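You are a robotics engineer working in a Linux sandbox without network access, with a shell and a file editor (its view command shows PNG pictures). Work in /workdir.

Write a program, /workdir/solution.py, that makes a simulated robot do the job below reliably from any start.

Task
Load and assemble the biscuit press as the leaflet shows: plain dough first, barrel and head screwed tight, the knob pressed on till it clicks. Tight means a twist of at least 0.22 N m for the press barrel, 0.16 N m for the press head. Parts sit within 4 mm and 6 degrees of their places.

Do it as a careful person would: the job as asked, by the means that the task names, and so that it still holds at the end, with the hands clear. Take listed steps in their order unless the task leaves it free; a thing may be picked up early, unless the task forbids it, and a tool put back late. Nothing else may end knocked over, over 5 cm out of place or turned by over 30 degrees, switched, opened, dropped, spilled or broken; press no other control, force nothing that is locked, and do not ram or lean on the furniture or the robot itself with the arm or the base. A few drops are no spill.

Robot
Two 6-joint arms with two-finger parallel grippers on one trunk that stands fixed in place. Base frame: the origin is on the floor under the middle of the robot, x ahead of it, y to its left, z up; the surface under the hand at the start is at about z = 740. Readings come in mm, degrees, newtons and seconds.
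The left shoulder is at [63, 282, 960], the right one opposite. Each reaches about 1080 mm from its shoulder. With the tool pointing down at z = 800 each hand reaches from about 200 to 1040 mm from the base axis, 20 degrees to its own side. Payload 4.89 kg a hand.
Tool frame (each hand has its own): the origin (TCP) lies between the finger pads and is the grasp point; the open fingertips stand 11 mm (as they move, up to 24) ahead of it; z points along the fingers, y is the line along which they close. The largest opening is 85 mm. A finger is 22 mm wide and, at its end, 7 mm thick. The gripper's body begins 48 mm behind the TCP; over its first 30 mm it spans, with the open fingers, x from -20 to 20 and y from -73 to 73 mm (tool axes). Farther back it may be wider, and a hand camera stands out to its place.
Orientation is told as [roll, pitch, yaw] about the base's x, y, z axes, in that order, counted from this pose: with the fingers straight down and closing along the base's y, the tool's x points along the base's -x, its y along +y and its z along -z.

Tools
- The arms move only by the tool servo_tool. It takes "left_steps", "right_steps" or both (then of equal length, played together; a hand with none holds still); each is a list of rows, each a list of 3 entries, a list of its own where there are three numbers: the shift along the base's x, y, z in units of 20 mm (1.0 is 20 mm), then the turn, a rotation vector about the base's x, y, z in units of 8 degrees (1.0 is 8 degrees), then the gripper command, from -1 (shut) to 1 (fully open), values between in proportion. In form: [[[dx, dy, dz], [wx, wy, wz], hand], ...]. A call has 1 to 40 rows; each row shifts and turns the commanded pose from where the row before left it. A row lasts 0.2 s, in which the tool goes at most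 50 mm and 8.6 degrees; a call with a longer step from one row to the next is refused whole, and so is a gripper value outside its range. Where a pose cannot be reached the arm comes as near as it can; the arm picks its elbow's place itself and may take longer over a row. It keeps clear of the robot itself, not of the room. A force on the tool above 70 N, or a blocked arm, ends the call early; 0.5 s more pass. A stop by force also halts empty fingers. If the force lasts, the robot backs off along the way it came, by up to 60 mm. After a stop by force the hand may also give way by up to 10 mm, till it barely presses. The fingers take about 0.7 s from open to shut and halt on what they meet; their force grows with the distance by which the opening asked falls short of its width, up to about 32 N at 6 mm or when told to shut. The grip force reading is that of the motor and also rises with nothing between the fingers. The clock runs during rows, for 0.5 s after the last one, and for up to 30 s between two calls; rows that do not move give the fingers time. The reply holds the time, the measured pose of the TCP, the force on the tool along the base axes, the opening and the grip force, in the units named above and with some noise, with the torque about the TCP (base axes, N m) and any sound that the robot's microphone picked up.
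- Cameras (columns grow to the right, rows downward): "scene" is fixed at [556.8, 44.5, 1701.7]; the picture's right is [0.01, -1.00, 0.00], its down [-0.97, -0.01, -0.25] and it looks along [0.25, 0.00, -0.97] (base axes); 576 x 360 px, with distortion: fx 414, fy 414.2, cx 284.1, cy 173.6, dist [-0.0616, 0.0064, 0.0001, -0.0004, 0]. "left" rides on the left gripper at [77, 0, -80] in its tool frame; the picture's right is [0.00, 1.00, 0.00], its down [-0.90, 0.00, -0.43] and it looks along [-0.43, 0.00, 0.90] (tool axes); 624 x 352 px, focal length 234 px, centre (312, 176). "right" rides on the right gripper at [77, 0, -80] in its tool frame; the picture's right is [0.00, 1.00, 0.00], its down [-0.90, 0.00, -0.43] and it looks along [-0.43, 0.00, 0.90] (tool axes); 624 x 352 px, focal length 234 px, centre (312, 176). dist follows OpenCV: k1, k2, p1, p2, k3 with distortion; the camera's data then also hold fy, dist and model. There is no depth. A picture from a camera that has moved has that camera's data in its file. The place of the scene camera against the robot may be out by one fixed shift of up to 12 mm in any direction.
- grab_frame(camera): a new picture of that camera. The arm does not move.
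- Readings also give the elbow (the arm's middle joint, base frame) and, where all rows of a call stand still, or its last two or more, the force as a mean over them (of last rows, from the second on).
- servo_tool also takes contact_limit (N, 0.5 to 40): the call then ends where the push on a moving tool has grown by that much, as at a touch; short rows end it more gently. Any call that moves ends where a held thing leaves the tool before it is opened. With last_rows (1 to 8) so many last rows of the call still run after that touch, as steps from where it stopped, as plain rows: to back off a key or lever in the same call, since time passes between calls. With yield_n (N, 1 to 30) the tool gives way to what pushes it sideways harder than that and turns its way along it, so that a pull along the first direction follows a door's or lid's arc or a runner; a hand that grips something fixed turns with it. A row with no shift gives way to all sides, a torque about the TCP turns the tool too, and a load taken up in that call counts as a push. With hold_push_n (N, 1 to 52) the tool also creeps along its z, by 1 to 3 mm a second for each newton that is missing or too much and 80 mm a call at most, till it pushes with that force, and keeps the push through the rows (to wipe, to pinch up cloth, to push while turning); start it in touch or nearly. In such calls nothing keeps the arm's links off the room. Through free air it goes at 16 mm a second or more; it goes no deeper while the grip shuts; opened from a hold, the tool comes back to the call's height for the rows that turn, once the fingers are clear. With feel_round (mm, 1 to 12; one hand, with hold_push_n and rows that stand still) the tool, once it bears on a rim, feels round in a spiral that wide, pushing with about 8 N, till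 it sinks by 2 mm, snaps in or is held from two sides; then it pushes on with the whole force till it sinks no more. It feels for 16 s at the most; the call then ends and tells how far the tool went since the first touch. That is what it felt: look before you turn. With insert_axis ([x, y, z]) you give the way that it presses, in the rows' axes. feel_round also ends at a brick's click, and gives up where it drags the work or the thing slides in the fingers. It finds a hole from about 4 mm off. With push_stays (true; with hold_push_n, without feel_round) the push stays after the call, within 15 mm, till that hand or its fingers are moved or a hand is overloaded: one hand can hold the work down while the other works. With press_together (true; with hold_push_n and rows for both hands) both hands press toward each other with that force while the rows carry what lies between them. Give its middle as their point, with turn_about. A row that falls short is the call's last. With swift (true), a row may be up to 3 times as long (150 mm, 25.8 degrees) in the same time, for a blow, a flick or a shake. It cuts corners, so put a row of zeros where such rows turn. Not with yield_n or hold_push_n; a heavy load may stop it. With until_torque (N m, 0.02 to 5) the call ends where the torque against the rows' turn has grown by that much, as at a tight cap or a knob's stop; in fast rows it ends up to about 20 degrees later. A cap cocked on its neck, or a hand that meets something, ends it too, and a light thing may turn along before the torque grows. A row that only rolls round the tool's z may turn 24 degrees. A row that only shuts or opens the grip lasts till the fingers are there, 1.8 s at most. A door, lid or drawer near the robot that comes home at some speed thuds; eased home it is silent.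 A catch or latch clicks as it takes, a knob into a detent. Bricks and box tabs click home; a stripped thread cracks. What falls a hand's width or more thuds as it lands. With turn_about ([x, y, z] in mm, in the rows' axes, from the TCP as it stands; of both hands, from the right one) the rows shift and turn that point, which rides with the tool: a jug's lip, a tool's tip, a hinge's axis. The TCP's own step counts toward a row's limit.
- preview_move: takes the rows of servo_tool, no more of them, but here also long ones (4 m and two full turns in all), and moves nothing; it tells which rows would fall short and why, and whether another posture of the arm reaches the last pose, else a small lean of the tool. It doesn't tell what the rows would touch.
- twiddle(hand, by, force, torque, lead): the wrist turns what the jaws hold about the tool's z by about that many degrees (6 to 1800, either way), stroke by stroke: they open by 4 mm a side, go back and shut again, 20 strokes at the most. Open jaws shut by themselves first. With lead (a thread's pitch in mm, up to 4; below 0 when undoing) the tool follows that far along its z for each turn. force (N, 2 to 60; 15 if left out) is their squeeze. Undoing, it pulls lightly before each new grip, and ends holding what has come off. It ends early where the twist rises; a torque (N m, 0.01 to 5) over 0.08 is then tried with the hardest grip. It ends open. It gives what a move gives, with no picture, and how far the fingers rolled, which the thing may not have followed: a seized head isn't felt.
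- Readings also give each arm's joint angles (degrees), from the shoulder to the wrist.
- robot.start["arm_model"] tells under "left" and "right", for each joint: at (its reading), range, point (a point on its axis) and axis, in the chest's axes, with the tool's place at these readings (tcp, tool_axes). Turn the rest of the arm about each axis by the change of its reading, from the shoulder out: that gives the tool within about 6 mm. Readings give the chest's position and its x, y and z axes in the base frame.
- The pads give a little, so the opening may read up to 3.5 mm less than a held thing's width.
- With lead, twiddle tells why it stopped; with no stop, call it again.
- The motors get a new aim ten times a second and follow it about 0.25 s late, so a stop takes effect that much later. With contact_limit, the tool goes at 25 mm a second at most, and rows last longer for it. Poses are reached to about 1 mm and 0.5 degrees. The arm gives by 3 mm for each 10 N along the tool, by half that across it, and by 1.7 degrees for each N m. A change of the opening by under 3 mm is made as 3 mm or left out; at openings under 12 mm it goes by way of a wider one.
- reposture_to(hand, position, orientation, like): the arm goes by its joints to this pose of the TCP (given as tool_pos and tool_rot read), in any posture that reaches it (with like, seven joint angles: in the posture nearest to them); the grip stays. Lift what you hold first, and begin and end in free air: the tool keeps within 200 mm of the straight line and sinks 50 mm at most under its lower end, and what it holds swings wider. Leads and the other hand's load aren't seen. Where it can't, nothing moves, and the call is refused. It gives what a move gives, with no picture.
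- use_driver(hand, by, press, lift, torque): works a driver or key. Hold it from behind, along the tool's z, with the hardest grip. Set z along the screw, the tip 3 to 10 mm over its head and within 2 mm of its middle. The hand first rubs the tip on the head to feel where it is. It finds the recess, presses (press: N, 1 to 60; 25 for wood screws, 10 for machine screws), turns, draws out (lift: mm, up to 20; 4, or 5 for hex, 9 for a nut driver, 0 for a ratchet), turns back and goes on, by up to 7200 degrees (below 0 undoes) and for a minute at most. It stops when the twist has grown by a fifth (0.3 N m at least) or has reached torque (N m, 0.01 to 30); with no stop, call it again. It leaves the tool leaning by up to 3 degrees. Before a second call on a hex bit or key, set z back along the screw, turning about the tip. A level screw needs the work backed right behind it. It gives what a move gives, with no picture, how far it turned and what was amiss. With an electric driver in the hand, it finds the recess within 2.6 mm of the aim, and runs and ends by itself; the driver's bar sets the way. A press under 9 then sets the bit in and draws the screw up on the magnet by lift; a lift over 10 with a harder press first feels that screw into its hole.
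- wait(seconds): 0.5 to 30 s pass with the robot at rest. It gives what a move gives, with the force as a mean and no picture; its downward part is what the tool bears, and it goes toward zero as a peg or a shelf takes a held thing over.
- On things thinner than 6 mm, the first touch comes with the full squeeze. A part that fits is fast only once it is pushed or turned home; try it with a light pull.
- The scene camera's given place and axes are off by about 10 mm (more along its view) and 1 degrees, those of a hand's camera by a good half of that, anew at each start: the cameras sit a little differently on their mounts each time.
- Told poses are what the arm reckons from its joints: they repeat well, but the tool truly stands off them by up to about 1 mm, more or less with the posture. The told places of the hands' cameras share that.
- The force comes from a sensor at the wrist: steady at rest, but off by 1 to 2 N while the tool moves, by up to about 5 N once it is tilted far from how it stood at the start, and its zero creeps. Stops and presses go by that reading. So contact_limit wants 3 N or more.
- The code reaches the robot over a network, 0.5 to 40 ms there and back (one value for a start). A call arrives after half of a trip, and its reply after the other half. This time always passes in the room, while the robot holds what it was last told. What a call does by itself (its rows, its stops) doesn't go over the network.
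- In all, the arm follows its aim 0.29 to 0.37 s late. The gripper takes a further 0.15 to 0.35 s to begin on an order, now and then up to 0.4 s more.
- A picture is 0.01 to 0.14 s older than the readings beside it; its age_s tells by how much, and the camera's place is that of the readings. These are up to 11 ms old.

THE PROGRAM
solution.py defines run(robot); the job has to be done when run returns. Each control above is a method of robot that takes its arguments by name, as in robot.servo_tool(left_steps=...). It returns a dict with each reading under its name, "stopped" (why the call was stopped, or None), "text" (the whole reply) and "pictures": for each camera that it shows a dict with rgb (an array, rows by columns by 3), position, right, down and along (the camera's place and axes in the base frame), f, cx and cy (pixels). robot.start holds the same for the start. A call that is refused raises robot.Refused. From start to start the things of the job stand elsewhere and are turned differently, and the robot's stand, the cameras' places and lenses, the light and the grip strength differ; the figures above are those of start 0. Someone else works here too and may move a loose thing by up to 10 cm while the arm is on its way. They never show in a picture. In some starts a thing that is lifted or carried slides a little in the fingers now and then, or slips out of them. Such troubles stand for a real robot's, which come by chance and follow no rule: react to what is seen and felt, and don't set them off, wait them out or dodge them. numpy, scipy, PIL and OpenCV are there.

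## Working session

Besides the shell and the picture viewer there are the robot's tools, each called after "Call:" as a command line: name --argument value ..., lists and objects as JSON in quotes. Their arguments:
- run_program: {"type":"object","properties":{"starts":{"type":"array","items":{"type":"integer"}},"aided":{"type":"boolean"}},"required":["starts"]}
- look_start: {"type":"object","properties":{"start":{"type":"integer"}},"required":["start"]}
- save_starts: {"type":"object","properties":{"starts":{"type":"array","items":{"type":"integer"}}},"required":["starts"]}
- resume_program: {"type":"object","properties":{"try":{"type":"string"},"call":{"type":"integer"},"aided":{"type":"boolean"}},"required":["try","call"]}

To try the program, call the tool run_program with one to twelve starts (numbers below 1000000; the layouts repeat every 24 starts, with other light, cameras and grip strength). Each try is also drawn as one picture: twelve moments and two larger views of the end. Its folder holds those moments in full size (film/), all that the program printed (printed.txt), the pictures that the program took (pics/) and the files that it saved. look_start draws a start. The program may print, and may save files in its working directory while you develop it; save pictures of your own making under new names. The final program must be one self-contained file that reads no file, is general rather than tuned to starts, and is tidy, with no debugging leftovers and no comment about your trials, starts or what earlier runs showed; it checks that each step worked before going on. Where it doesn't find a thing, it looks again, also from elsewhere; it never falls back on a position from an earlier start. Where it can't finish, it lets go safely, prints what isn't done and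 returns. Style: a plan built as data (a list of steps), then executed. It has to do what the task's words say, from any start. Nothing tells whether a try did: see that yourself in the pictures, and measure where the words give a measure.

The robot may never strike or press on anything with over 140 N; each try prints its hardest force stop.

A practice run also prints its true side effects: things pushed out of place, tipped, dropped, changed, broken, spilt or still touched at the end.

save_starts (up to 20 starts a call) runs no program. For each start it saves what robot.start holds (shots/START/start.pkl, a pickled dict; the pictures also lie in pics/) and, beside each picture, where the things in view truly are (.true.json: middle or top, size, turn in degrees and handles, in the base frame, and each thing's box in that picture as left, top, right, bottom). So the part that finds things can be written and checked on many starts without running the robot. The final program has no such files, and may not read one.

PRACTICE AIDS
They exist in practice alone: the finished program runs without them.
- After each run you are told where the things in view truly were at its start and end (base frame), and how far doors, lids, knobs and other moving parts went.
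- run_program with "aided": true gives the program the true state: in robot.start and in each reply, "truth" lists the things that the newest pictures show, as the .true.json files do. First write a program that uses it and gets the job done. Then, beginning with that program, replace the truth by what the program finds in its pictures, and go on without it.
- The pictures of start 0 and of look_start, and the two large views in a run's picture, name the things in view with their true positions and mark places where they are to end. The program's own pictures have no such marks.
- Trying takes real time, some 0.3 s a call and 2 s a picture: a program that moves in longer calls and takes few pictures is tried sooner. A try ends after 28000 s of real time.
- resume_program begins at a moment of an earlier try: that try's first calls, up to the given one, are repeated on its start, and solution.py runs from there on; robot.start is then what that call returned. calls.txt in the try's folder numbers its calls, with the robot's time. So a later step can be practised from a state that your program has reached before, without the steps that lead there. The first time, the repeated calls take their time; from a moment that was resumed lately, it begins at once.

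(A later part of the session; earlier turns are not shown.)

```bash
cd /workdir; cat dev/p6_steps.py
```

```text
# --------------------------------------------------------------------------------- the assembly

STANDOFF = 110.0  # from where a steadying hand comes in
THREAD_LENGTH = 7.5
SCREW_PUSH = 12.0
TWIST_MARGIN = 0.05  # N m, for the noise of the torque reading


def rim_height(crew):
    """The height of the top of what is built so far."""
    return max(thing.pos[2] + thing.shape.height for thing in crew.scene.others() if thing.name in ("foot", *crew.fitted))


def sight_press(crew, picture):
    """Corrects the place of the press by its topmost part."""
    scene = crew.scene
    top = max((crew.known(name) for name in ("foot", *crew.fitted)), key=lambda thing: thing.pos[2] + thing.shape.height).copy()
    load = [hand.load for hand in crew.hands if hand.hold]
    before = top.pos.copy()
    adjust([top], [picture], [*scene.others(), *load], only_shifted, (6, 4, 2, 1.5))
    edges = picture.edges(top, [*scene.others(), *load], 2)
    if edges is None or edges.support < 0.25 * edges.length.sum():
        raise Trouble("the press is no longer where it was seen")
    scene.things["foot"].nudge(top.pos - before)
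    crew.restack()


def look_into_press(crew, hand):
    """A picture from straight over the press, with the hand beside it."""
    lens = at_height(crew.known("foot").pos, rim_height(crew) + 135)
    rot = upright(np.arange(-180, 180, 15))
    pos = lens - rot @ (LENS_PLACE + [-8, 0, 0])
    load = hand.hold.thing if hand.hold else None
    if load:
        pos[:, 2] = max(pos[0, 2], hand.pos[2] - 20)
    gap = crew.clearance(hand, pos, rot, hand.opening, load)
    best = np.argmax(np.minimum(gap, 20) - 0.05 * norm(turn_vector(rot @ hand.rot.T)))
    crew.travel(hand, pos[best], rot[best])
    picture = hand.look()
    sight_press(crew, picture)
    return picture


def bring_over(crew, hand, gap=4.0):
    """Brings the held part upright just over the top of the press, by sight."""
    hold = hand.hold
    drop = rim_height(crew) - crew.seat(hold.thing.name)[2]
    place = crew.pose_at_press(hold, drop + 30)
    if place is None:
        raise Trouble(f"the {hold.thing.name} cannot be brought to the press")
    crew.travel(hand, *place)
    picture = hand.look()
    crew.follow_load(hand, picture)
    sight_press(crew, picture)
    yaw = azimuth(-(place[1] @ turn(swing(hold.thing.axis, -UP)).T)[:, 0])
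    hand.settle(*hold.poses(crew.seat(hold.thing.name) + (drop + gap) * UP, yaw))


def lower_in(crew, hand, depth, slack):
    """Lowers the held part until its underside is so deep under the press's top, trying a little aside if it is caught."""
    goal, centre, rot = rim_height(crew) - depth, hand.pos.copy(), hand.rot
    for aside in [STILL] + [0.8 * heading(angle) for angle in (0, 120, 240)] + [1.5 * heading(angle) for angle in (60, 180, 300)]:
        if aside.any():
            hand.shift((centre[2] - hand.pos[2]) * UP)
            hand.settle(centre + aside, rot)
        if hand.feel((goal - hand.load.pos[2]) * UP, limit=3) < slack:
            return
    hand.shift((centre[2] + 15 - hand.pos[2]) * UP)
    raise Trouble(f"the {hand.hold.thing.name} does not go in")


def leave(crew, hand, opening=None):
    """Lets go of a part in the press and lifts the hand off it."""
    crew.fitted.append(hand.hold.thing.name)
    crew.release(hand, opening)
    crew.restack()
    hand.go(hand.pos + 45 * UP, hand.rot, stride=12)


def touch_top(crew, hand, name, aside=STILL):
    """How far a fitted part stands above its seat, as felt with the shut fingertips."""
    thing = crew.known(name)
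    top = thing.pos + thing.shape.height * UP + aside
    hand.grip(0)
    over = at_height(top, rim_height(crew) + 22) - tip_length(0) * hand.rot[:, 2]
    crew.travel(hand, over, hand.rot)
    hand.feel((top[2] - 4 - hand.tips[2]) * UP, limit=3)
    high = hand.tips[2] - top[2] - 11 * abs(hand.rot[2, 0])
    hand.go(over + 15 * UP, hand.rot)
    return high


def steadying_pose(crew, point, width, hands, ignore):
    """A hand, and a nearly level pose of it, that grips the press at a point of its axis."""
    yaw, lean = np.array(list(product(range(-180, 180, 5), (-75, -82)))).T
    rot = upright(yaw + 180, lean)
    pos = point - (tip_length(width) - 9) * rot[:, :, 2]
    merits = []
    for hand in hands:
        way = [pos - share * STANDOFF * rot[:, :, 2] for share in (0, 0.25, 0.5, 0.75, 1)]
        gap = np.min([crew.clearance(hand, p, rot, min(width + 30, FULL_OPENING), ignore=ignore) for p in way], 0)
        slack = np.min([hand.kin.slack(p, rot) for p in way], 0)
        merits.append(np.where(gap > 3, np.minimum(gap, 15) + np.minimum(slack, 12) - 0.1 * lean, -99))
    which, best = np.unravel_index(np.argmax(merits), np.shape(merits))
    if merits[which][best] < 0:
        raise Trouble("no hand can get at the press to steady it")
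    return hands[which], pos[best], rot[best]


@contextmanager
def steadied(crew, hand, pos, rot, width):
    """Holds the press from the side with this hand while the block runs."""
    hand.asked = min(width + 30, FULL_OPENING)
    crew.travel(hand, pos - STANDOFF * rot[:, 2], rot)
    try:
        hand.go(pos - 45 * rot[:, 2], rot, stride=15)
        if hand.feel(pos - hand.pos, limit=5, stride=4) > 3:
            raise Trouble("the steadying hand met something")
        hand.settle(pos, rot)
        idle = hand.force
        hand.grip(0)
        if abs(hand.opening - width) > 4:
            raise Trouble("the steadying hand has not got the press")
        hand.rest()
        hand.shift(rot[:, 1] * np.clip(GIVE * (hand.force - idle) @ rot[:, 1], -2, 2))
        yield
    finally:
        hand.grip(width + 30)
        hand.go(pos - STANDOFF * rot[:, 2], rot, stride=15)


def set_up(crew, name):
    """Stands the foot where both hands can work on it, and sharpens both cameras' places on it."""
    def awkward(spots):
        rot = upright(np.arange(-180, 180, 30))
        slack = np.min([hand.kin.slack(at_height(STILL, 1030) + spots[:, None] * [1, 1, 0], rot).max(1) for hand in crew.hands], 0)
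        return 5 * np.maximum(12 - slack, 0) + 0.1 * np.abs(spots[:, 1]) + 0.05 * norm(spots - foot.pos)

    for _ in range(3):
        foot = crew.inspect(name)
        spots = crew.free_spots(name, awkward, 60)
        if foot.tilt < 3 and foot.pos[2] > BOARD_TOP - 2 and norm(spots[:6] - foot.pos).min() < 15:
            break
        crew.relocate(foot, spots[:20:2])
    else:
        raise Trouble("the foot does not stay where it is put")
    for hand in sorted(crew.hands, key=lambda hand: norm(hand.pos - foot.pos)):
        yaws = np.array([-120, -40, 40, 120]) + 15 * hand.sign
        pictures = crew.views(hand, [(foot.pos + height * UP - aside * rot[:, 0], rot) for rot in upright(yaws)
                                     for height, aside in ((90, 0), (110, 60))])
        if crew.scene.fit(foot, pictures) < GOOD_MATCH:
            raise Trouble("the foot is no longer where it was seen")
        adjust([foot], pictures, crew.scene.others(), standing_at(BOARD_TOP), (3, 2, 1.5, 1.5), [hand])


def lay_in(crew, name):
    """Lets the disc fall into the foot from just over the rim, and feels that it lies flat."""
    if name not in crew.fitted:
        hand = crew.fetch(name, 14)
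        bring_over(crew, hand, gap=8)
        hand.feel((rim_height(crew) - 2 - hand.tips[2]) * UP, limit=3)
        leave(crew, hand)
    hand = nearest_hand(crew)
    for aside in [STILL] + [9 * heading(angle) for angle in (0, 90, 180, 270)] + [STILL]:
        high = touch_top(crew, hand, name, aside)
        if high < -2.5:
            crew.fitted.remove(name)
            raise Trouble("the disc is not in the foot")
        if high < 1.5 and not aside.any():
            return
    raise Trouble("the disc does not lie flat")


def nearest_hand(crew):
    """The hand that is at the press; with none there, one is brought over it."""
    foot = crew.known("foot")
    hand = min(crew.hands, key=lambda hand: norm(hand.pos - foot.pos))
    crew.park(crew.other(hand))
    if norm((hand.pos - foot.pos)[:2]) > 20:
        look_into_press(crew, hand)
    return hand


def fill_in(crew, name, hues):
    """Lowers a log of dough into the barrel, lets it slide down, and looks that it is there."""
    if name not in crew.fitted:
        hand = crew.fetch(name, 85)
        bring_over(crew, hand)
        lower_in(crew, hand, depth=hand.tips[2] - hand.load.pos[2] - 4, slack=5)
        leave(crew, hand)
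    hand = nearest_hand(crew)
    picture, mouth = look_into_press(crew, hand), at_height(crew.seat(name), rim_height(crew))
    inside = mouth + [radius * heading(angle) for radius in (5, 10, 15) for angle in range(0, 360, 15)]
    if not crew.scene.tinted(picture, inside, hues):
        crew.fitted.remove(name)
        raise Trouble(f"the {name} dough is not to be seen in the barrel")


def sink_in(crew, name):
    """Lets the piston slide down the barrel, and feels that it rests on both logs."""
    if name not in crew.fitted:
        hand = crew.fetch(name, 5)
        bring_over(crew, hand)
        lower_in(crew, hand, depth=11, slack=4)
        leave(crew, hand, opening=30)
    high = touch_top(crew, nearest_hand(crew), name)
    if high < -3:
        crew.fitted.remove(name)
    if abs(high) > 3:
        raise Trouble(f"the piston stands {high:+.0f} mm off its place")


def stick_in(crew, name):
    """Lowers the rod through the head until it rests in the piston."""
    hand = crew.fetch(name, 10)
    bring_over(crew, hand)
    lower_in(crew, hand, depth=rim_height(crew) - crew.seat(name)[2] + 1, slack=4)
    leave(crew, hand)
    look_into_press(crew, hand)


def screw_on(crew, name):
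    """Sets a threaded part on and runs it down in strokes until it seats."""
    hand = crew.fetch(name, THREAD_LENGTH)
    bring_over(crew, hand)
    hold = hand.hold
    if norm(hold.thing.pos[:2]) > 1.5 or hold.thing.tilt < 177:
        raise Trouble(f"the {name} sits askew in the fingers")
    centre = crew.seat(name)
    hand.roll(hand.room_to_roll(1))
    rot = upright(yaw_and_tilt(hand.rot)[0])
    hand.settle(at_height(centre - rot @ hold.thing.pos, hand.pos[2]), rot)
    if hand.feel((centre[2] + THREAD_LENGTH - 4 - hand.load.pos[2]) * UP, limit=4, stride=1) < 1:
        hand.shift(30 * UP)
        crew.set_down(hand, crew.handy_spots(hand, name))
        if name in TWO_ENDED:
            crew.scene.tops[name] = -UP
        raise Trouble(f"this end of the {name} meets no thread")
    sunk = turned = 0.0
    while turned < 5 * 360:
        hand.play([(STILL, STILL)] * 4, hold_push_n=SCREW_PUSH)
        height, stroke = hand.pos[2], min(hand.room_to_roll(-1), 320)
        seated = not hand.roll(-stroke, stride=10, hold_push_n=SCREW_PUSH, until_torque=0.15)
        sunk, turned = sunk + height - hand.pos[2], turned + stroke
        hand.check_hold()
        if not seated:
            hand.shift(GIVE * SCREW_PUSH * UP)
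        if seated or (turned > 600 and sunk < 1):
            break
        hand.grip(hold.opening)
        hand.roll(hand.room_to_roll(1))
        hand.grip(0)
    if sunk < THREAD_LENGTH - 2.5:
        unscrew(hand, turned)
        raise Trouble(f"the {name} has not run down its thread")
    crew.scene.things["foot"].pos[:2] = hand.pos[:2]
    leave(crew, hand)


def unscrew(hand, angle):
    """Backs a part out of a thread that it has not taken well, and lifts it off."""
    while angle > 0:
        hand.grip(hand.hold.opening)
        hand.roll(-hand.room_to_roll(-1))
        hand.grip(0)
        stroke = hand.room_to_roll(1)
        hand.roll(stroke, stride=10)
        hand.shift(1.5 * UP)
        angle -= stroke
    hand.shift(30 * UP)


def twist(hand, tight, idle):
    """Turns in small steps until the twist is well over what counts as tight; returns the most reached."""
    most, stalled = 0.0, 0
    for _ in range(int(hand.room_to_roll(-1) / 2)):
        hand.play([(STILL, -(2 if most < 0.6 * tight else 1) * UP)] + [(STILL, STILL)] * 2)
        now = hand.torque[2] - idle
        most, stalled = max(most, now), (stalled + 1) * (now < most + 0.02)
        if most > tight + 0.12 or (most > tight + TWIST_MARGIN and stalled > 3):
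            break
    return most


def tighten(crew, name, tight, against, height, width, lift):
    """Turns a part tight while the other hand holds the part that it is screwed to."""
    grip, press = PARTS[name].grips[0], ["foot", *crew.fitted]
    point = lambda: crew.seat(against) + (height + lift) * UP
    helper, _, side_rot = steadying_pose(crew, point(), width, sorted(crew.hands, key=lambda hand: -norm(hand.pos - point())), press)
    driver = crew.other(helper)
    crew.park(helper)
    rot = upright(azimuth(side_rot[:, 2]) + 190)
    place = lambda: crew.seat(name) + (grip.height - grip.depth + tip_length(grip.width)) * UP
    driver.asked = grip.width + 16
    crew.travel(driver, place() + 60 * UP, rot)
    sight_press(crew, driver.look())
    if driver.feel(place() - driver.pos, limit=5, stride=4) > 3:
        raise Trouble(f"the fingers met something at the {name}")
    driver.settle(place(), rot)
    driver.grip(0)
    try:
        if abs(driver.opening - grip.width) > 4:
            raise Trouble(f"the {name} is not between the fingers")
        driver.shift(lift * UP, stride=8)
        driver.rest(5)
        idle = driver.torque[2]
        helper, pos, side_rot = steadying_pose(crew, point(), width, [helper], press)
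        with steadied(crew, helper, pos, side_rot, width):
            reached = twist(driver, tight, idle)
    finally:
        if lift:
            driver.feel(-(lift + 4) * UP, limit=4, stride=3)
        driver.grip(grip.width + 16)
        driver.go(driver.pos + 60 * UP, driver.rot, stride=15)
    crew.park(helper)
    if reached < tight + TWIST_MARGIN:
        raise Trouble(f"the {name} took only {reached:.2f} N m")
    print(f"{name} tightened with {reached:.2f} N m")


def snap_on(crew, name):
    """Sets the knob on the rod; the other hand then pushes the rod up into it, which spares the dough."""
    hand = crew.fetch(name, 10)
    helper = crew.other(hand)
    _, _, side_rot = steadying_pose(crew, crew.seat("rod") + 62 * UP, 10, [helper], ["foot", *crew.fitted])
    bring_over(crew, hand)
    rot = upright(azimuth(side_rot[:, 2]) + 180) @ turn(swing(hand.hold.thing.axis, -UP))
    hand.go(hand.pos + 10 * UP, hand.rot)
    hand.settle(crew.seat(name) + 17 * UP - rot @ hand.hold.thing.pos, rot)
    lower_in(crew, hand, depth=10, slack=4)
    _, pos, side_rot = steadying_pose(crew, crew.seat("rod") + 62 * UP, 10, [helper], ["foot", *crew.fitted])
    with steadied(crew, helper, pos, side_rot, 10):
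        helper.sounds.clear()
        risen = 0
        while risen < 26 and not any("snap" in sound or "click" in sound for sound in helper.sounds):
            helper.shift(2 * UP)
            risen += 2
        clicked = risen < 26
        helper.shift(2 * UP)
        helper.shift(-(risen - 3) * UP, stride=3)
    if not clicked:
        raise Trouble("the knob did not click")
    leave(crew, hand)


@dataclass(frozen=True)
class Step:
    words: str
    action: Callable
    part: str
    details: dict = field(default_factory=dict)


PLAN = [
    Step("stand the foot within reach", set_up, "foot"),
    Step("lay the disc in the foot", lay_in, "disc"),
    Step("screw the barrel on", screw_on, "barrel"),
    Step("tighten the barrel", tighten, "barrel", dict(tight=0.22, against="foot", height=25, width=64.4, lift=50)),
    Step("load the plain dough", fill_in, "plain", dict(hues=(40, 100))),
    Step("load the cocoa dough", fill_in, "cocoa", dict(hues=(-10, 40))),
    Step("put the piston in", sink_in, "piston"),
    Step("screw the head on", screw_on, "head"),
    Step("tighten the head", tighten, "head", dict(tight=0.16, against="barrel", height=60, width=48.8, lift=0)),
    Step("put the rod in", stick_in, "rod"),
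    Step("press the knob on", snap_on, "knob"),
]
ATTEMPTS = 5


def free_hands(crew):
    """Sets down whatever is held and draws both hands back."""
    for hand in sorted(crew.hands, key=lambda hand: -hand.pos[2]):
        try:
            hand.go(hand.pos + 25 * UP, hand.rot, stride=8)
            if hand.hold:
                crew.set_down(hand, crew.handy_spots(hand, hand.hold.thing.name))
        except Trouble as trouble:
            print(f"while drawing back: {trouble}")
        if not hand.hold:
            hand.grip(max(hand.asked, hand.opening + 10))


def carry_out(crew, step):
    for attempt in range(ATTEMPTS):
        try:
            if attempt or crew.scene is None:
                crew.survey()
            step.action(crew, step.part, **step.details)
            return True
        except (Trouble, crew.robot.Refused) as trouble:
            print(f"{step.words}: {trouble}")
            free_hands(crew)
    return False


def run(robot):
    crew = Crew(robot)
    todo = list(PLAN)
    while todo and carry_out(crew, todo[0]):
        print(f"done: {todo.pop(0).words}")
    for step in todo:
        print(f"NOT DONE: {step.words}")
    for hand in sorted(crew.hands, key=lambda hand: -hand.pos[2]) if crew.scene else ():
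        try:
            crew.park(hand)
        except Trouble as trouble:
            print(f"while drawing back: {trouble}")
```

```bash
cd /workdir; cat dev/p2_shapes.py dev/p3_vision.py
```

```text
# ---------------------------------------------------------------------------------- the things

class Shape:
    """A solid of revolution about z, or with a stretch a block with rounded corners.

    The profile lists (radius, height) corners: along the underside outward, up, and back in.
    """
    CELL, MARGIN, FACETS = 0.25, 50.0, 48

    def __init__(self, colour, profile, stretch=(0.0, 0.0), pitch=3.0):
        self.colour, self.profile, self.stretch = colour, np.array(profile, float), np.array(stretch)
        self.radius, self.height = self.profile.max(0)
        self.extent = math.hypot(self.radius + norm(self.stretch), self.height / 2)
        self.build_field()
        self.build_edges(pitch)
        self.build_skin()
        hull = cv2.convexHull(np.float32([*self.profile, (0, 0), (0, self.height)]))[:, 0]
        self.rest_tilts = [0.0] + [math.degrees(math.atan2(dz, dr)) for dr, dz in np.roll(hull, -1, 0) - hull
                                   if dz > 8] + [180.0]

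    def build_field(self):
        size = ((self.profile.max(0) + 2 * self.MARGIN) / self.CELL).astype(int)
        solid = np.zeros(size[::-1], np.uint8)
        for half in (self.profile, self.profile * [-1, 1]):
            cv2.fillPoly(solid, [np.round((half + self.MARGIN) / self.CELL).astype(np.int32)], 1)
        away = lambda mask: cv2.distanceTransform(mask, cv2.DIST_L2, cv2.DIST_MASK_PRECISE)
        self.field = (away(1 - solid) - away(solid)) * self.CELL

    def build_edges(self, pitch):
        """Samples every edge of a mesh, with its direction and the normals of its two faces."""
        def circle(offset):
            angle = (np.arange(self.FACETS) + offset) * 2 * np.pi / self.FACETS
            return np.stack([np.cos(angle), np.sin(angle)], -1)

        def spin(section, ring, stretch):
            flat = section[:, None, :1] * ring + np.sign(ring) * stretch
            return np.concatenate([flat, np.broadcast_to(section[:, None, 1:], flat.shape[:2] + (1,))], -1)

        self.rings = spin(self.profile, circle(0.5), self.stretch)
        faces = spin(unit(np.roll(self.profile, -1, 0) - self.profile)[:, ::-1] * [1, -1], circle(1), 0)
        start = np.concatenate([self.rings, self.rings]).reshape(-1, 3)
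        span = np.concatenate([np.roll(self.rings, -1, 1), np.roll(self.rings, -1, 0)]).reshape(-1, 3) - start
        sides = np.stack([np.concatenate([faces, faces]),
                          np.concatenate([np.roll(faces, 1, 0), np.roll(faces, 1, 1)])], -2).reshape(-1, 2, 3)
        radius = self.profile[:, 0]
        real = np.repeat(np.r_[radius > 0, np.abs(faces[:, 0, 2]) < 0.99] & np.r_[radius >= 0, radius > 0], self.FACETS)
        count = np.ceil(norm(span) / pitch).astype(int) * real
        edge = np.repeat(np.arange(len(count)), count)
        share = np.concatenate([(np.arange(n) + 0.5) / n for n in count if n])
        self.points = start[edge] + share[:, None] * span[edge]
        self.spans, self.sides = span[edge] / count[edge, None], sides[edge]
        convex = (np.cross(self.sides[:, 1], self.sides[:, 0]) * self.spans).sum(-1) < 0
        self.crease = convex & ((self.sides[:, 0] * self.sides[:, 1]).sum(-1) < 0.6)

    def build_skin(self, count=120):
        """A few points spread evenly over the surface."""
        following = np.roll(self.profile, -1, 0)
        girth = self.profile[:, 0] + following[:, 0] + self.stretch.sum()
        area = np.r_[0, np.cumsum(norm(following - self.profile) * girth)]
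        share = np.linspace(0, area[-1], count + 2)[1:-1]
        radius, z = (np.interp(share, area, np.r_[values, values[0]]) for values in self.profile.T)
        ring = np.stack([np.cos(2.4 * np.arange(count)), np.sin(2.4 * np.arange(count))], -1)
        self.hull = self.rings[:, ::3].reshape(-1, 3)
        self.skin = np.c_[ring * radius[:, None] + np.clip(1.3 * ring, -1, 1) * self.stretch, z]

    def distance(self, points):
        """Signed distance of points in the shape's own frame."""
        flat = np.abs(points[..., :2]) - self.stretch if self.stretch.any() else points[..., :2]
        radius = norm(np.maximum(flat, 0)) if self.stretch.any() else norm(flat)
        cells = (np.stack([points[..., 2], radius], -1) + self.MARGIN) / self.CELL + 0.5
        inside = np.clip(cells, 0, np.array(self.field.shape) - 1)
        return self.field[inside[..., 0].astype(int), inside[..., 1].astype(int)] + norm(cells - inside) * self.CELL


DOUGH = [(0, 0), (19, 0), (20.3, 1.5), (20.3, 33.5), (19, 35), (0, 35)]
SHAPES = {
    "foot": Shape("copper", [(28, 0), (46, 0), (46, 3), (33.3, 14), (32.2, 17), (32.2, 27), (26.3, 27),
                             (25, 24.5), (25, 16), (18.7, 15.5), (18.7, 14.9)]),
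    "disc": Shape("steel", [(0, 0), (24.6, 0), (24.6, 2), (0, 2)]),
    "barrel": Shape("steel", [(22, 0), (24.4, 0), (24.4, 100), (22, 100)]),
    "plain": Shape("yellow", DOUGH),
    "cocoa": Shape("brown", DOUGH),
    "piston": Shape("white", [(0, 0), (21, 0), (21, 10), (11, 10), (11, 26), (7, 26), (5.6, 23), (5.6, 12), (0, 12)]),
    "head": Shape("copper", [(25, 0), (29.8, 0), (29.8, 13.5), (28.4, 16), (11, 16), (11, 26), (6.6, 26),
                             (5.6, 24), (5.6, 10), (25, 10)]),
    "rod": Shape("steel", [(0, 0), (3, 0), (5, 3), (5, 107.5), (3.5, 110), (0, 110)]),
    "knob": Shape("black", [(0, 0), (11.5, 0), (11.5, 3), (17.5, 9.5), (17.5, 18.5), (15.3, 21.7), (3, 25), (0, 25)]),
    "holder": Shape("tan", [(0, 0), (1, 0), (1, 30), (0, 30)], stretch=(64, 24)),
    "board": Shape("green", [(0, 0), (1, 0), (1, 12), (0, 12)], stretch=(162.8, 296.7), pitch=8),
}
TABLE_TOP = 740.0
BOARD_TOP = TABLE_TOP + SHAPES["board"].height


@dataclass(eq=False)
class Thing:
    name: str
    pos: np.ndarray  # the middle of its underside
    rot: np.ndarray = field(default_factory=lambda: np.eye(3))

    @property
    def shape(self):
        return SHAPES[self.name]

    @property
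    def axis(self):
        return self.rot[:, 2]

    @property
    def middle(self):
        return self.pos + self.axis * self.shape.height / 2

    @property
    def tilt(self):
        return angle_between(self.axis, UP)

    def copy(self):
        return Thing(self.name, self.pos.copy(), self.rot.copy())

    def placed(self, points):
        return points @ self.rot.T + self.pos

    def carried(self, pos, rot):
        """The thing as it stands when the frame that it is given in has this pose."""
        return Thing(self.name, rot @ self.pos + pos, rot @ self.rot)

    def seen_from(self, pos, rot):
        return Thing(self.name, (self.pos - pos) @ rot, rot.T @ self.rot)

    def distance(self, points):
        return self.shape.distance((points - self.pos) @ self.rot)

    def nudge(self, shift, spin=(0, 0, 0)):
        middle = self.middle + shift
        self.rot = turn(spin) @ self.rot
        self.pos = middle - self.axis * self.shape.height / 2

    def flip(self):
        self.nudge(STILL, 180 * self.rot[:, 0])

    def hides(self, points, eye, margin):
        """Which points it hides from the eye."""
        ray = unit(eye - points)
        along = ((self.middle - points) * ray).sum(-1)
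        room = self.shape.extent ** 2 - ((self.middle - points) ** 2).sum(-1) + along ** 2
        half = np.sqrt(np.maximum(room, 0))
        top = self.placed(self.shape.rings)[..., 2].max()
        first, last = np.maximum(along - half, 1.5), np.minimum(along + half, (top - points[:, 2]) / np.maximum(ray[:, 2], 0.01))
        near = np.flatnonzero((room > 0) & (last > first))
        depth = np.linspace(first[near], last[near], 48).T
        hidden = np.zeros(len(points), bool)
        hidden[near] = self.distance(points[near, None] + depth[..., None] * ray[near, None]).min(-1, initial=9) < margin
        return hidden


# -------------------------------------------------------------------------------------- seeing

class Picture:
    """One picture of a hand's camera, which follows later corrections of that camera's place."""

    def __init__(self, data, hand):
        self.hand, self.rgb = hand, data["rgb"]
        self.focal, self.centre = data["f"], np.array([data["cx"], data["cy"]]) - 0.5
        self.told_axes = np.array([data["right"], data["down"], data["along"]], float)
        self.tool_pos, self.tool_rot = hand.pos.copy(), self.told_axes.T @ hand.lens_axes
        self.told_eye = self.tool_pos + self.tool_rot @ LENS_PLACE
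        red, green, blue = np.moveaxis(cv2.GaussianBlur(self.rgb.astype(np.float32), (0, 0), 0.6), -1, 0)
        self.tones = np.dstack([(red + green + blue) / 3, red - green, 0.7 * (blue - green)])
        self.open = np.ones(self.rgb.shape[:2], np.uint8)  # not covered by the hand's own fingers
        for low, high in hand_blocks(hand.opening)[:8]:
            corners = np.array([[x, y, z] for x in (low[0], high[0]) for y in (low[1], high[1])
                                for z in (max(low[2], -62), high[2])])
            hull = cv2.convexHull(self.project(corners @ self.tool_rot.T + self.tool_pos).astype(np.int32))
            cv2.fillConvexPoly(self.open, hull, 0)
        self.open = cv2.erode(self.open, np.ones((5, 5), np.uint8), borderValue=0)
        self.odds = {}

    @property
    def eye(self):
        return self.told_eye + self.hand.lens_fix[:3] @ self.told_axes

    @property
    def axes(self):
        return self.told_axes @ turn(self.hand.lens_fix[3:] @ self.told_axes).T

    def project(self, points):
        local = (points - self.eye) @ self.axes.T
        return self.centre + self.focal * local[..., :2] / np.maximum(local[..., 2:], 1.0)

    def silhouette(self, thing, grow=0):
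        mask = np.zeros(self.open.shape, np.uint8)
        rings = np.round(8 * self.project(thing.placed(thing.shape.rings))).astype(np.int32)
        for band in np.concatenate([rings, np.roll(rings, 1, 0)], 1):
            cv2.fillConvexPoly(mask, cv2.convexHull(band), 1, shift=3)
        brush = np.ones((2 * abs(grow) + 1,) * 2, np.uint8)
        return (cv2.dilate if grow > 0 else cv2.erode)(mask, brush) > 0

    def on_plane(self, pixels, z):
        ray = np.concatenate([(pixels - self.centre) / self.focal, np.ones(pixels.shape[:-1] + (1,))], -1) @ self.axes
        return self.eye + ray * (z - self.eye[2]) / np.minimum(ray[..., 2:], -0.05)

    @staticmethod
    def sample(image, pixels):
        flat = pixels.reshape(len(pixels), -1, 2).astype(np.float32)
        return cv2.remap(image, flat, None, cv2.INTER_LINEAR).reshape(pixels.shape[:-1] + image.shape[2:])

    def edges(self, thing, others, reach):
        """Finds the thing's visible edges in the picture, at most reach pixels from where they are due."""
        shape, eye, axes = thing.shape, self.eye, self.axes
        facing = (shape.sides * ((eye - thing.pos) @ thing.rot - shape.points)[:, None]).sum(-1) > 0
        shown = (facing[:, 0] != facing[:, 1]) | (facing[:, 0] & shape.crease)
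        points, spans = thing.placed(shape.points[shown]), shape.spans[shown] @ thing.rot.T
        keep = self.sample(self.open, self.project(points)) > 0
        for other in [thing] + [o for o in others if o.name != thing.name]:
            keep[keep] = ~other.hides(points[keep], eye, -0.6 if other is thing else 0.5)
        if keep.sum() < 6:
            return None
        points, spans = points[keep], spans[keep]
        pixels, local = self.project(points), (points - eye) @ axes.T
        slope = (axes[:2] - (local[:, :2] / local[:, 2:])[..., None] * axes[2]) * (self.focal / local[:, 2, None, None])
        run = (slope @ spans[..., None])[..., 0]
        along = unit(run)
        across = along[:, ::-1] * [1, -1]
        steps = np.arange(-reach - 1, reach + 1.01, 0.5)
        grid = (pixels[:, None, None] + steps[:, None, None] * across[:, None, None]
                + np.array([-1.0, 0.0, 1.0])[:, None] * along[:, None, None])
        tones = self.sample(self.tones, grid)
        change = norm((tones[:, 2:] - tones[:, :-2]).mean(2))
        skew = norm(tones[:, 2:-2, 2] - tones[:, 2:-2, 0]) / 2
        middle = change[:, 1:-1]
        clear = np.maximum(middle ** 2 - 2.5 * skew ** 2, 0) / (middle ** 2 + 5.0 ** 2)
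        clear *= (middle >= change[:, :-2]) & (middle >= change[:, 2:])
        best, rows = (np.sqrt(middle * clear) * np.exp(-0.9 * (steps[2:-2] / reach) ** 2)).argmax(1), np.arange(len(points))
        before, top, after = (change[rows, best + k] for k in range(3))
        offset = steps[best + 2] + np.clip(0.25 * (after - before) / np.maximum(2 * top - before - after, 1e-3), -0.5, 0.5)
        strength = clear[rows, best]
        return Edges(points, (across[:, None] @ slope)[:, 0], offset, norm(run), strength)


@dataclass
class Edges:
    points: np.ndarray  # on the thing
    pull: np.ndarray  # pixels across the edge for each millimetre that a point moves
    offset: np.ndarray  # pixels from where the edge is due to where it was found
    length: np.ndarray
    strength: np.ndarray

    def jacobian(self, pivot):
        return np.hstack([self.pull, np.radians(np.cross(self.points - pivot, self.pull))])

    @property
    def support(self):
        """How many pixels of edge are where they are due."""
        return (self.length * self.strength * np.exp(-0.5 * (self.offset / 0.8) ** 2)).sum()


def adjust(things, pictures, others, rule, reaches=(5, 3, 2, 1.5), hands=()):
    """Fits the things' poses, and the given hands' cameras, to the edges in the pictures.

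    rule(thing) gives what else is known of a pose: rows and right-hand sides, in standard deviations.
    """
    slots = {id(item): slice(6 * k, 6 * k + 6) for k, item in enumerate([*things, *hands])}
    size = 6 * len(slots)

    def spread(rows, item):
        wide = np.zeros((len(rows), size))
        wide[:, slots[id(item)]] = rows
        return wide

    lenses = {hand: hand.lens_fix for hand in hands}
    for reach in reaches:
        rows, offsets, weights = [np.zeros((0, size))], [[]], [[]]
        for picture in pictures:
            for thing in things:
                edges = picture.edges(thing, others, reach)
                if edges is None:
                    continue
                rows.append(spread(edges.jacobian(thing.middle), thing))
                if picture.hand in hands:
                    frame = np.kron(np.eye(2), picture.told_axes.T)
                    rows[-1] -= spread(edges.jacobian(picture.eye) @ frame, picture.hand)
                offsets.append(edges.offset)
                weights.append(edges.strength * np.minimum(edges.length, 5) / 2)
        rows, offsets, weights = np.vstack(rows), np.concatenate(offsets), np.concatenate(weights)
        known = [(spread(a, thing), b) for thing in things for a, b in [rule(thing)]]
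        known += [(spread(hand.lens_trust, hand), hand.lens_trust @ (lenses[hand] - hand.lens_fix)) for hand in hands]
        a, b = np.vstack([a for a, _ in known]), np.concatenate([b for _, b in known])
        step = np.zeros(size)
        for scale in np.geomspace(reach, max(0.35, reach / 5), 5):
            weighted = rows.T * weights / (1 + ((offsets - rows @ step) / scale) ** 2) ** 2
            doubt = np.linalg.inv(weighted @ rows + a.T @ a + 0.01 * np.eye(size))
            step = doubt @ (weighted @ offsets + a.T @ b)
        for thing in things:
            thing.nudge(*step[slots[id(thing)]].reshape(2, 3))
        for hand in hands:
            hand.lens_fix = hand.lens_fix + step[slots[id(hand)]]
    for hand in hands:  # neighbouring edge points err alike, so trust the result less than it claims
        hand.lens_trust = np.linalg.cholesky(np.linalg.inv(doubt[slots[id(hand)], slots[id(hand)]])).T / 3


def standing_at(z):
    """The rule for a thing that stands upright at a known height."""
    return lambda thing: (np.eye(6)[2:5] * 30, 30 * np.r_[z - thing.pos[2], swing(thing.axis, UP)[:2]])


def only_shifted(thing):
    """The rule for a thing that can only have moved sideways."""
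    return np.eye(6)[2:] * 30, np.zeros(4)
```

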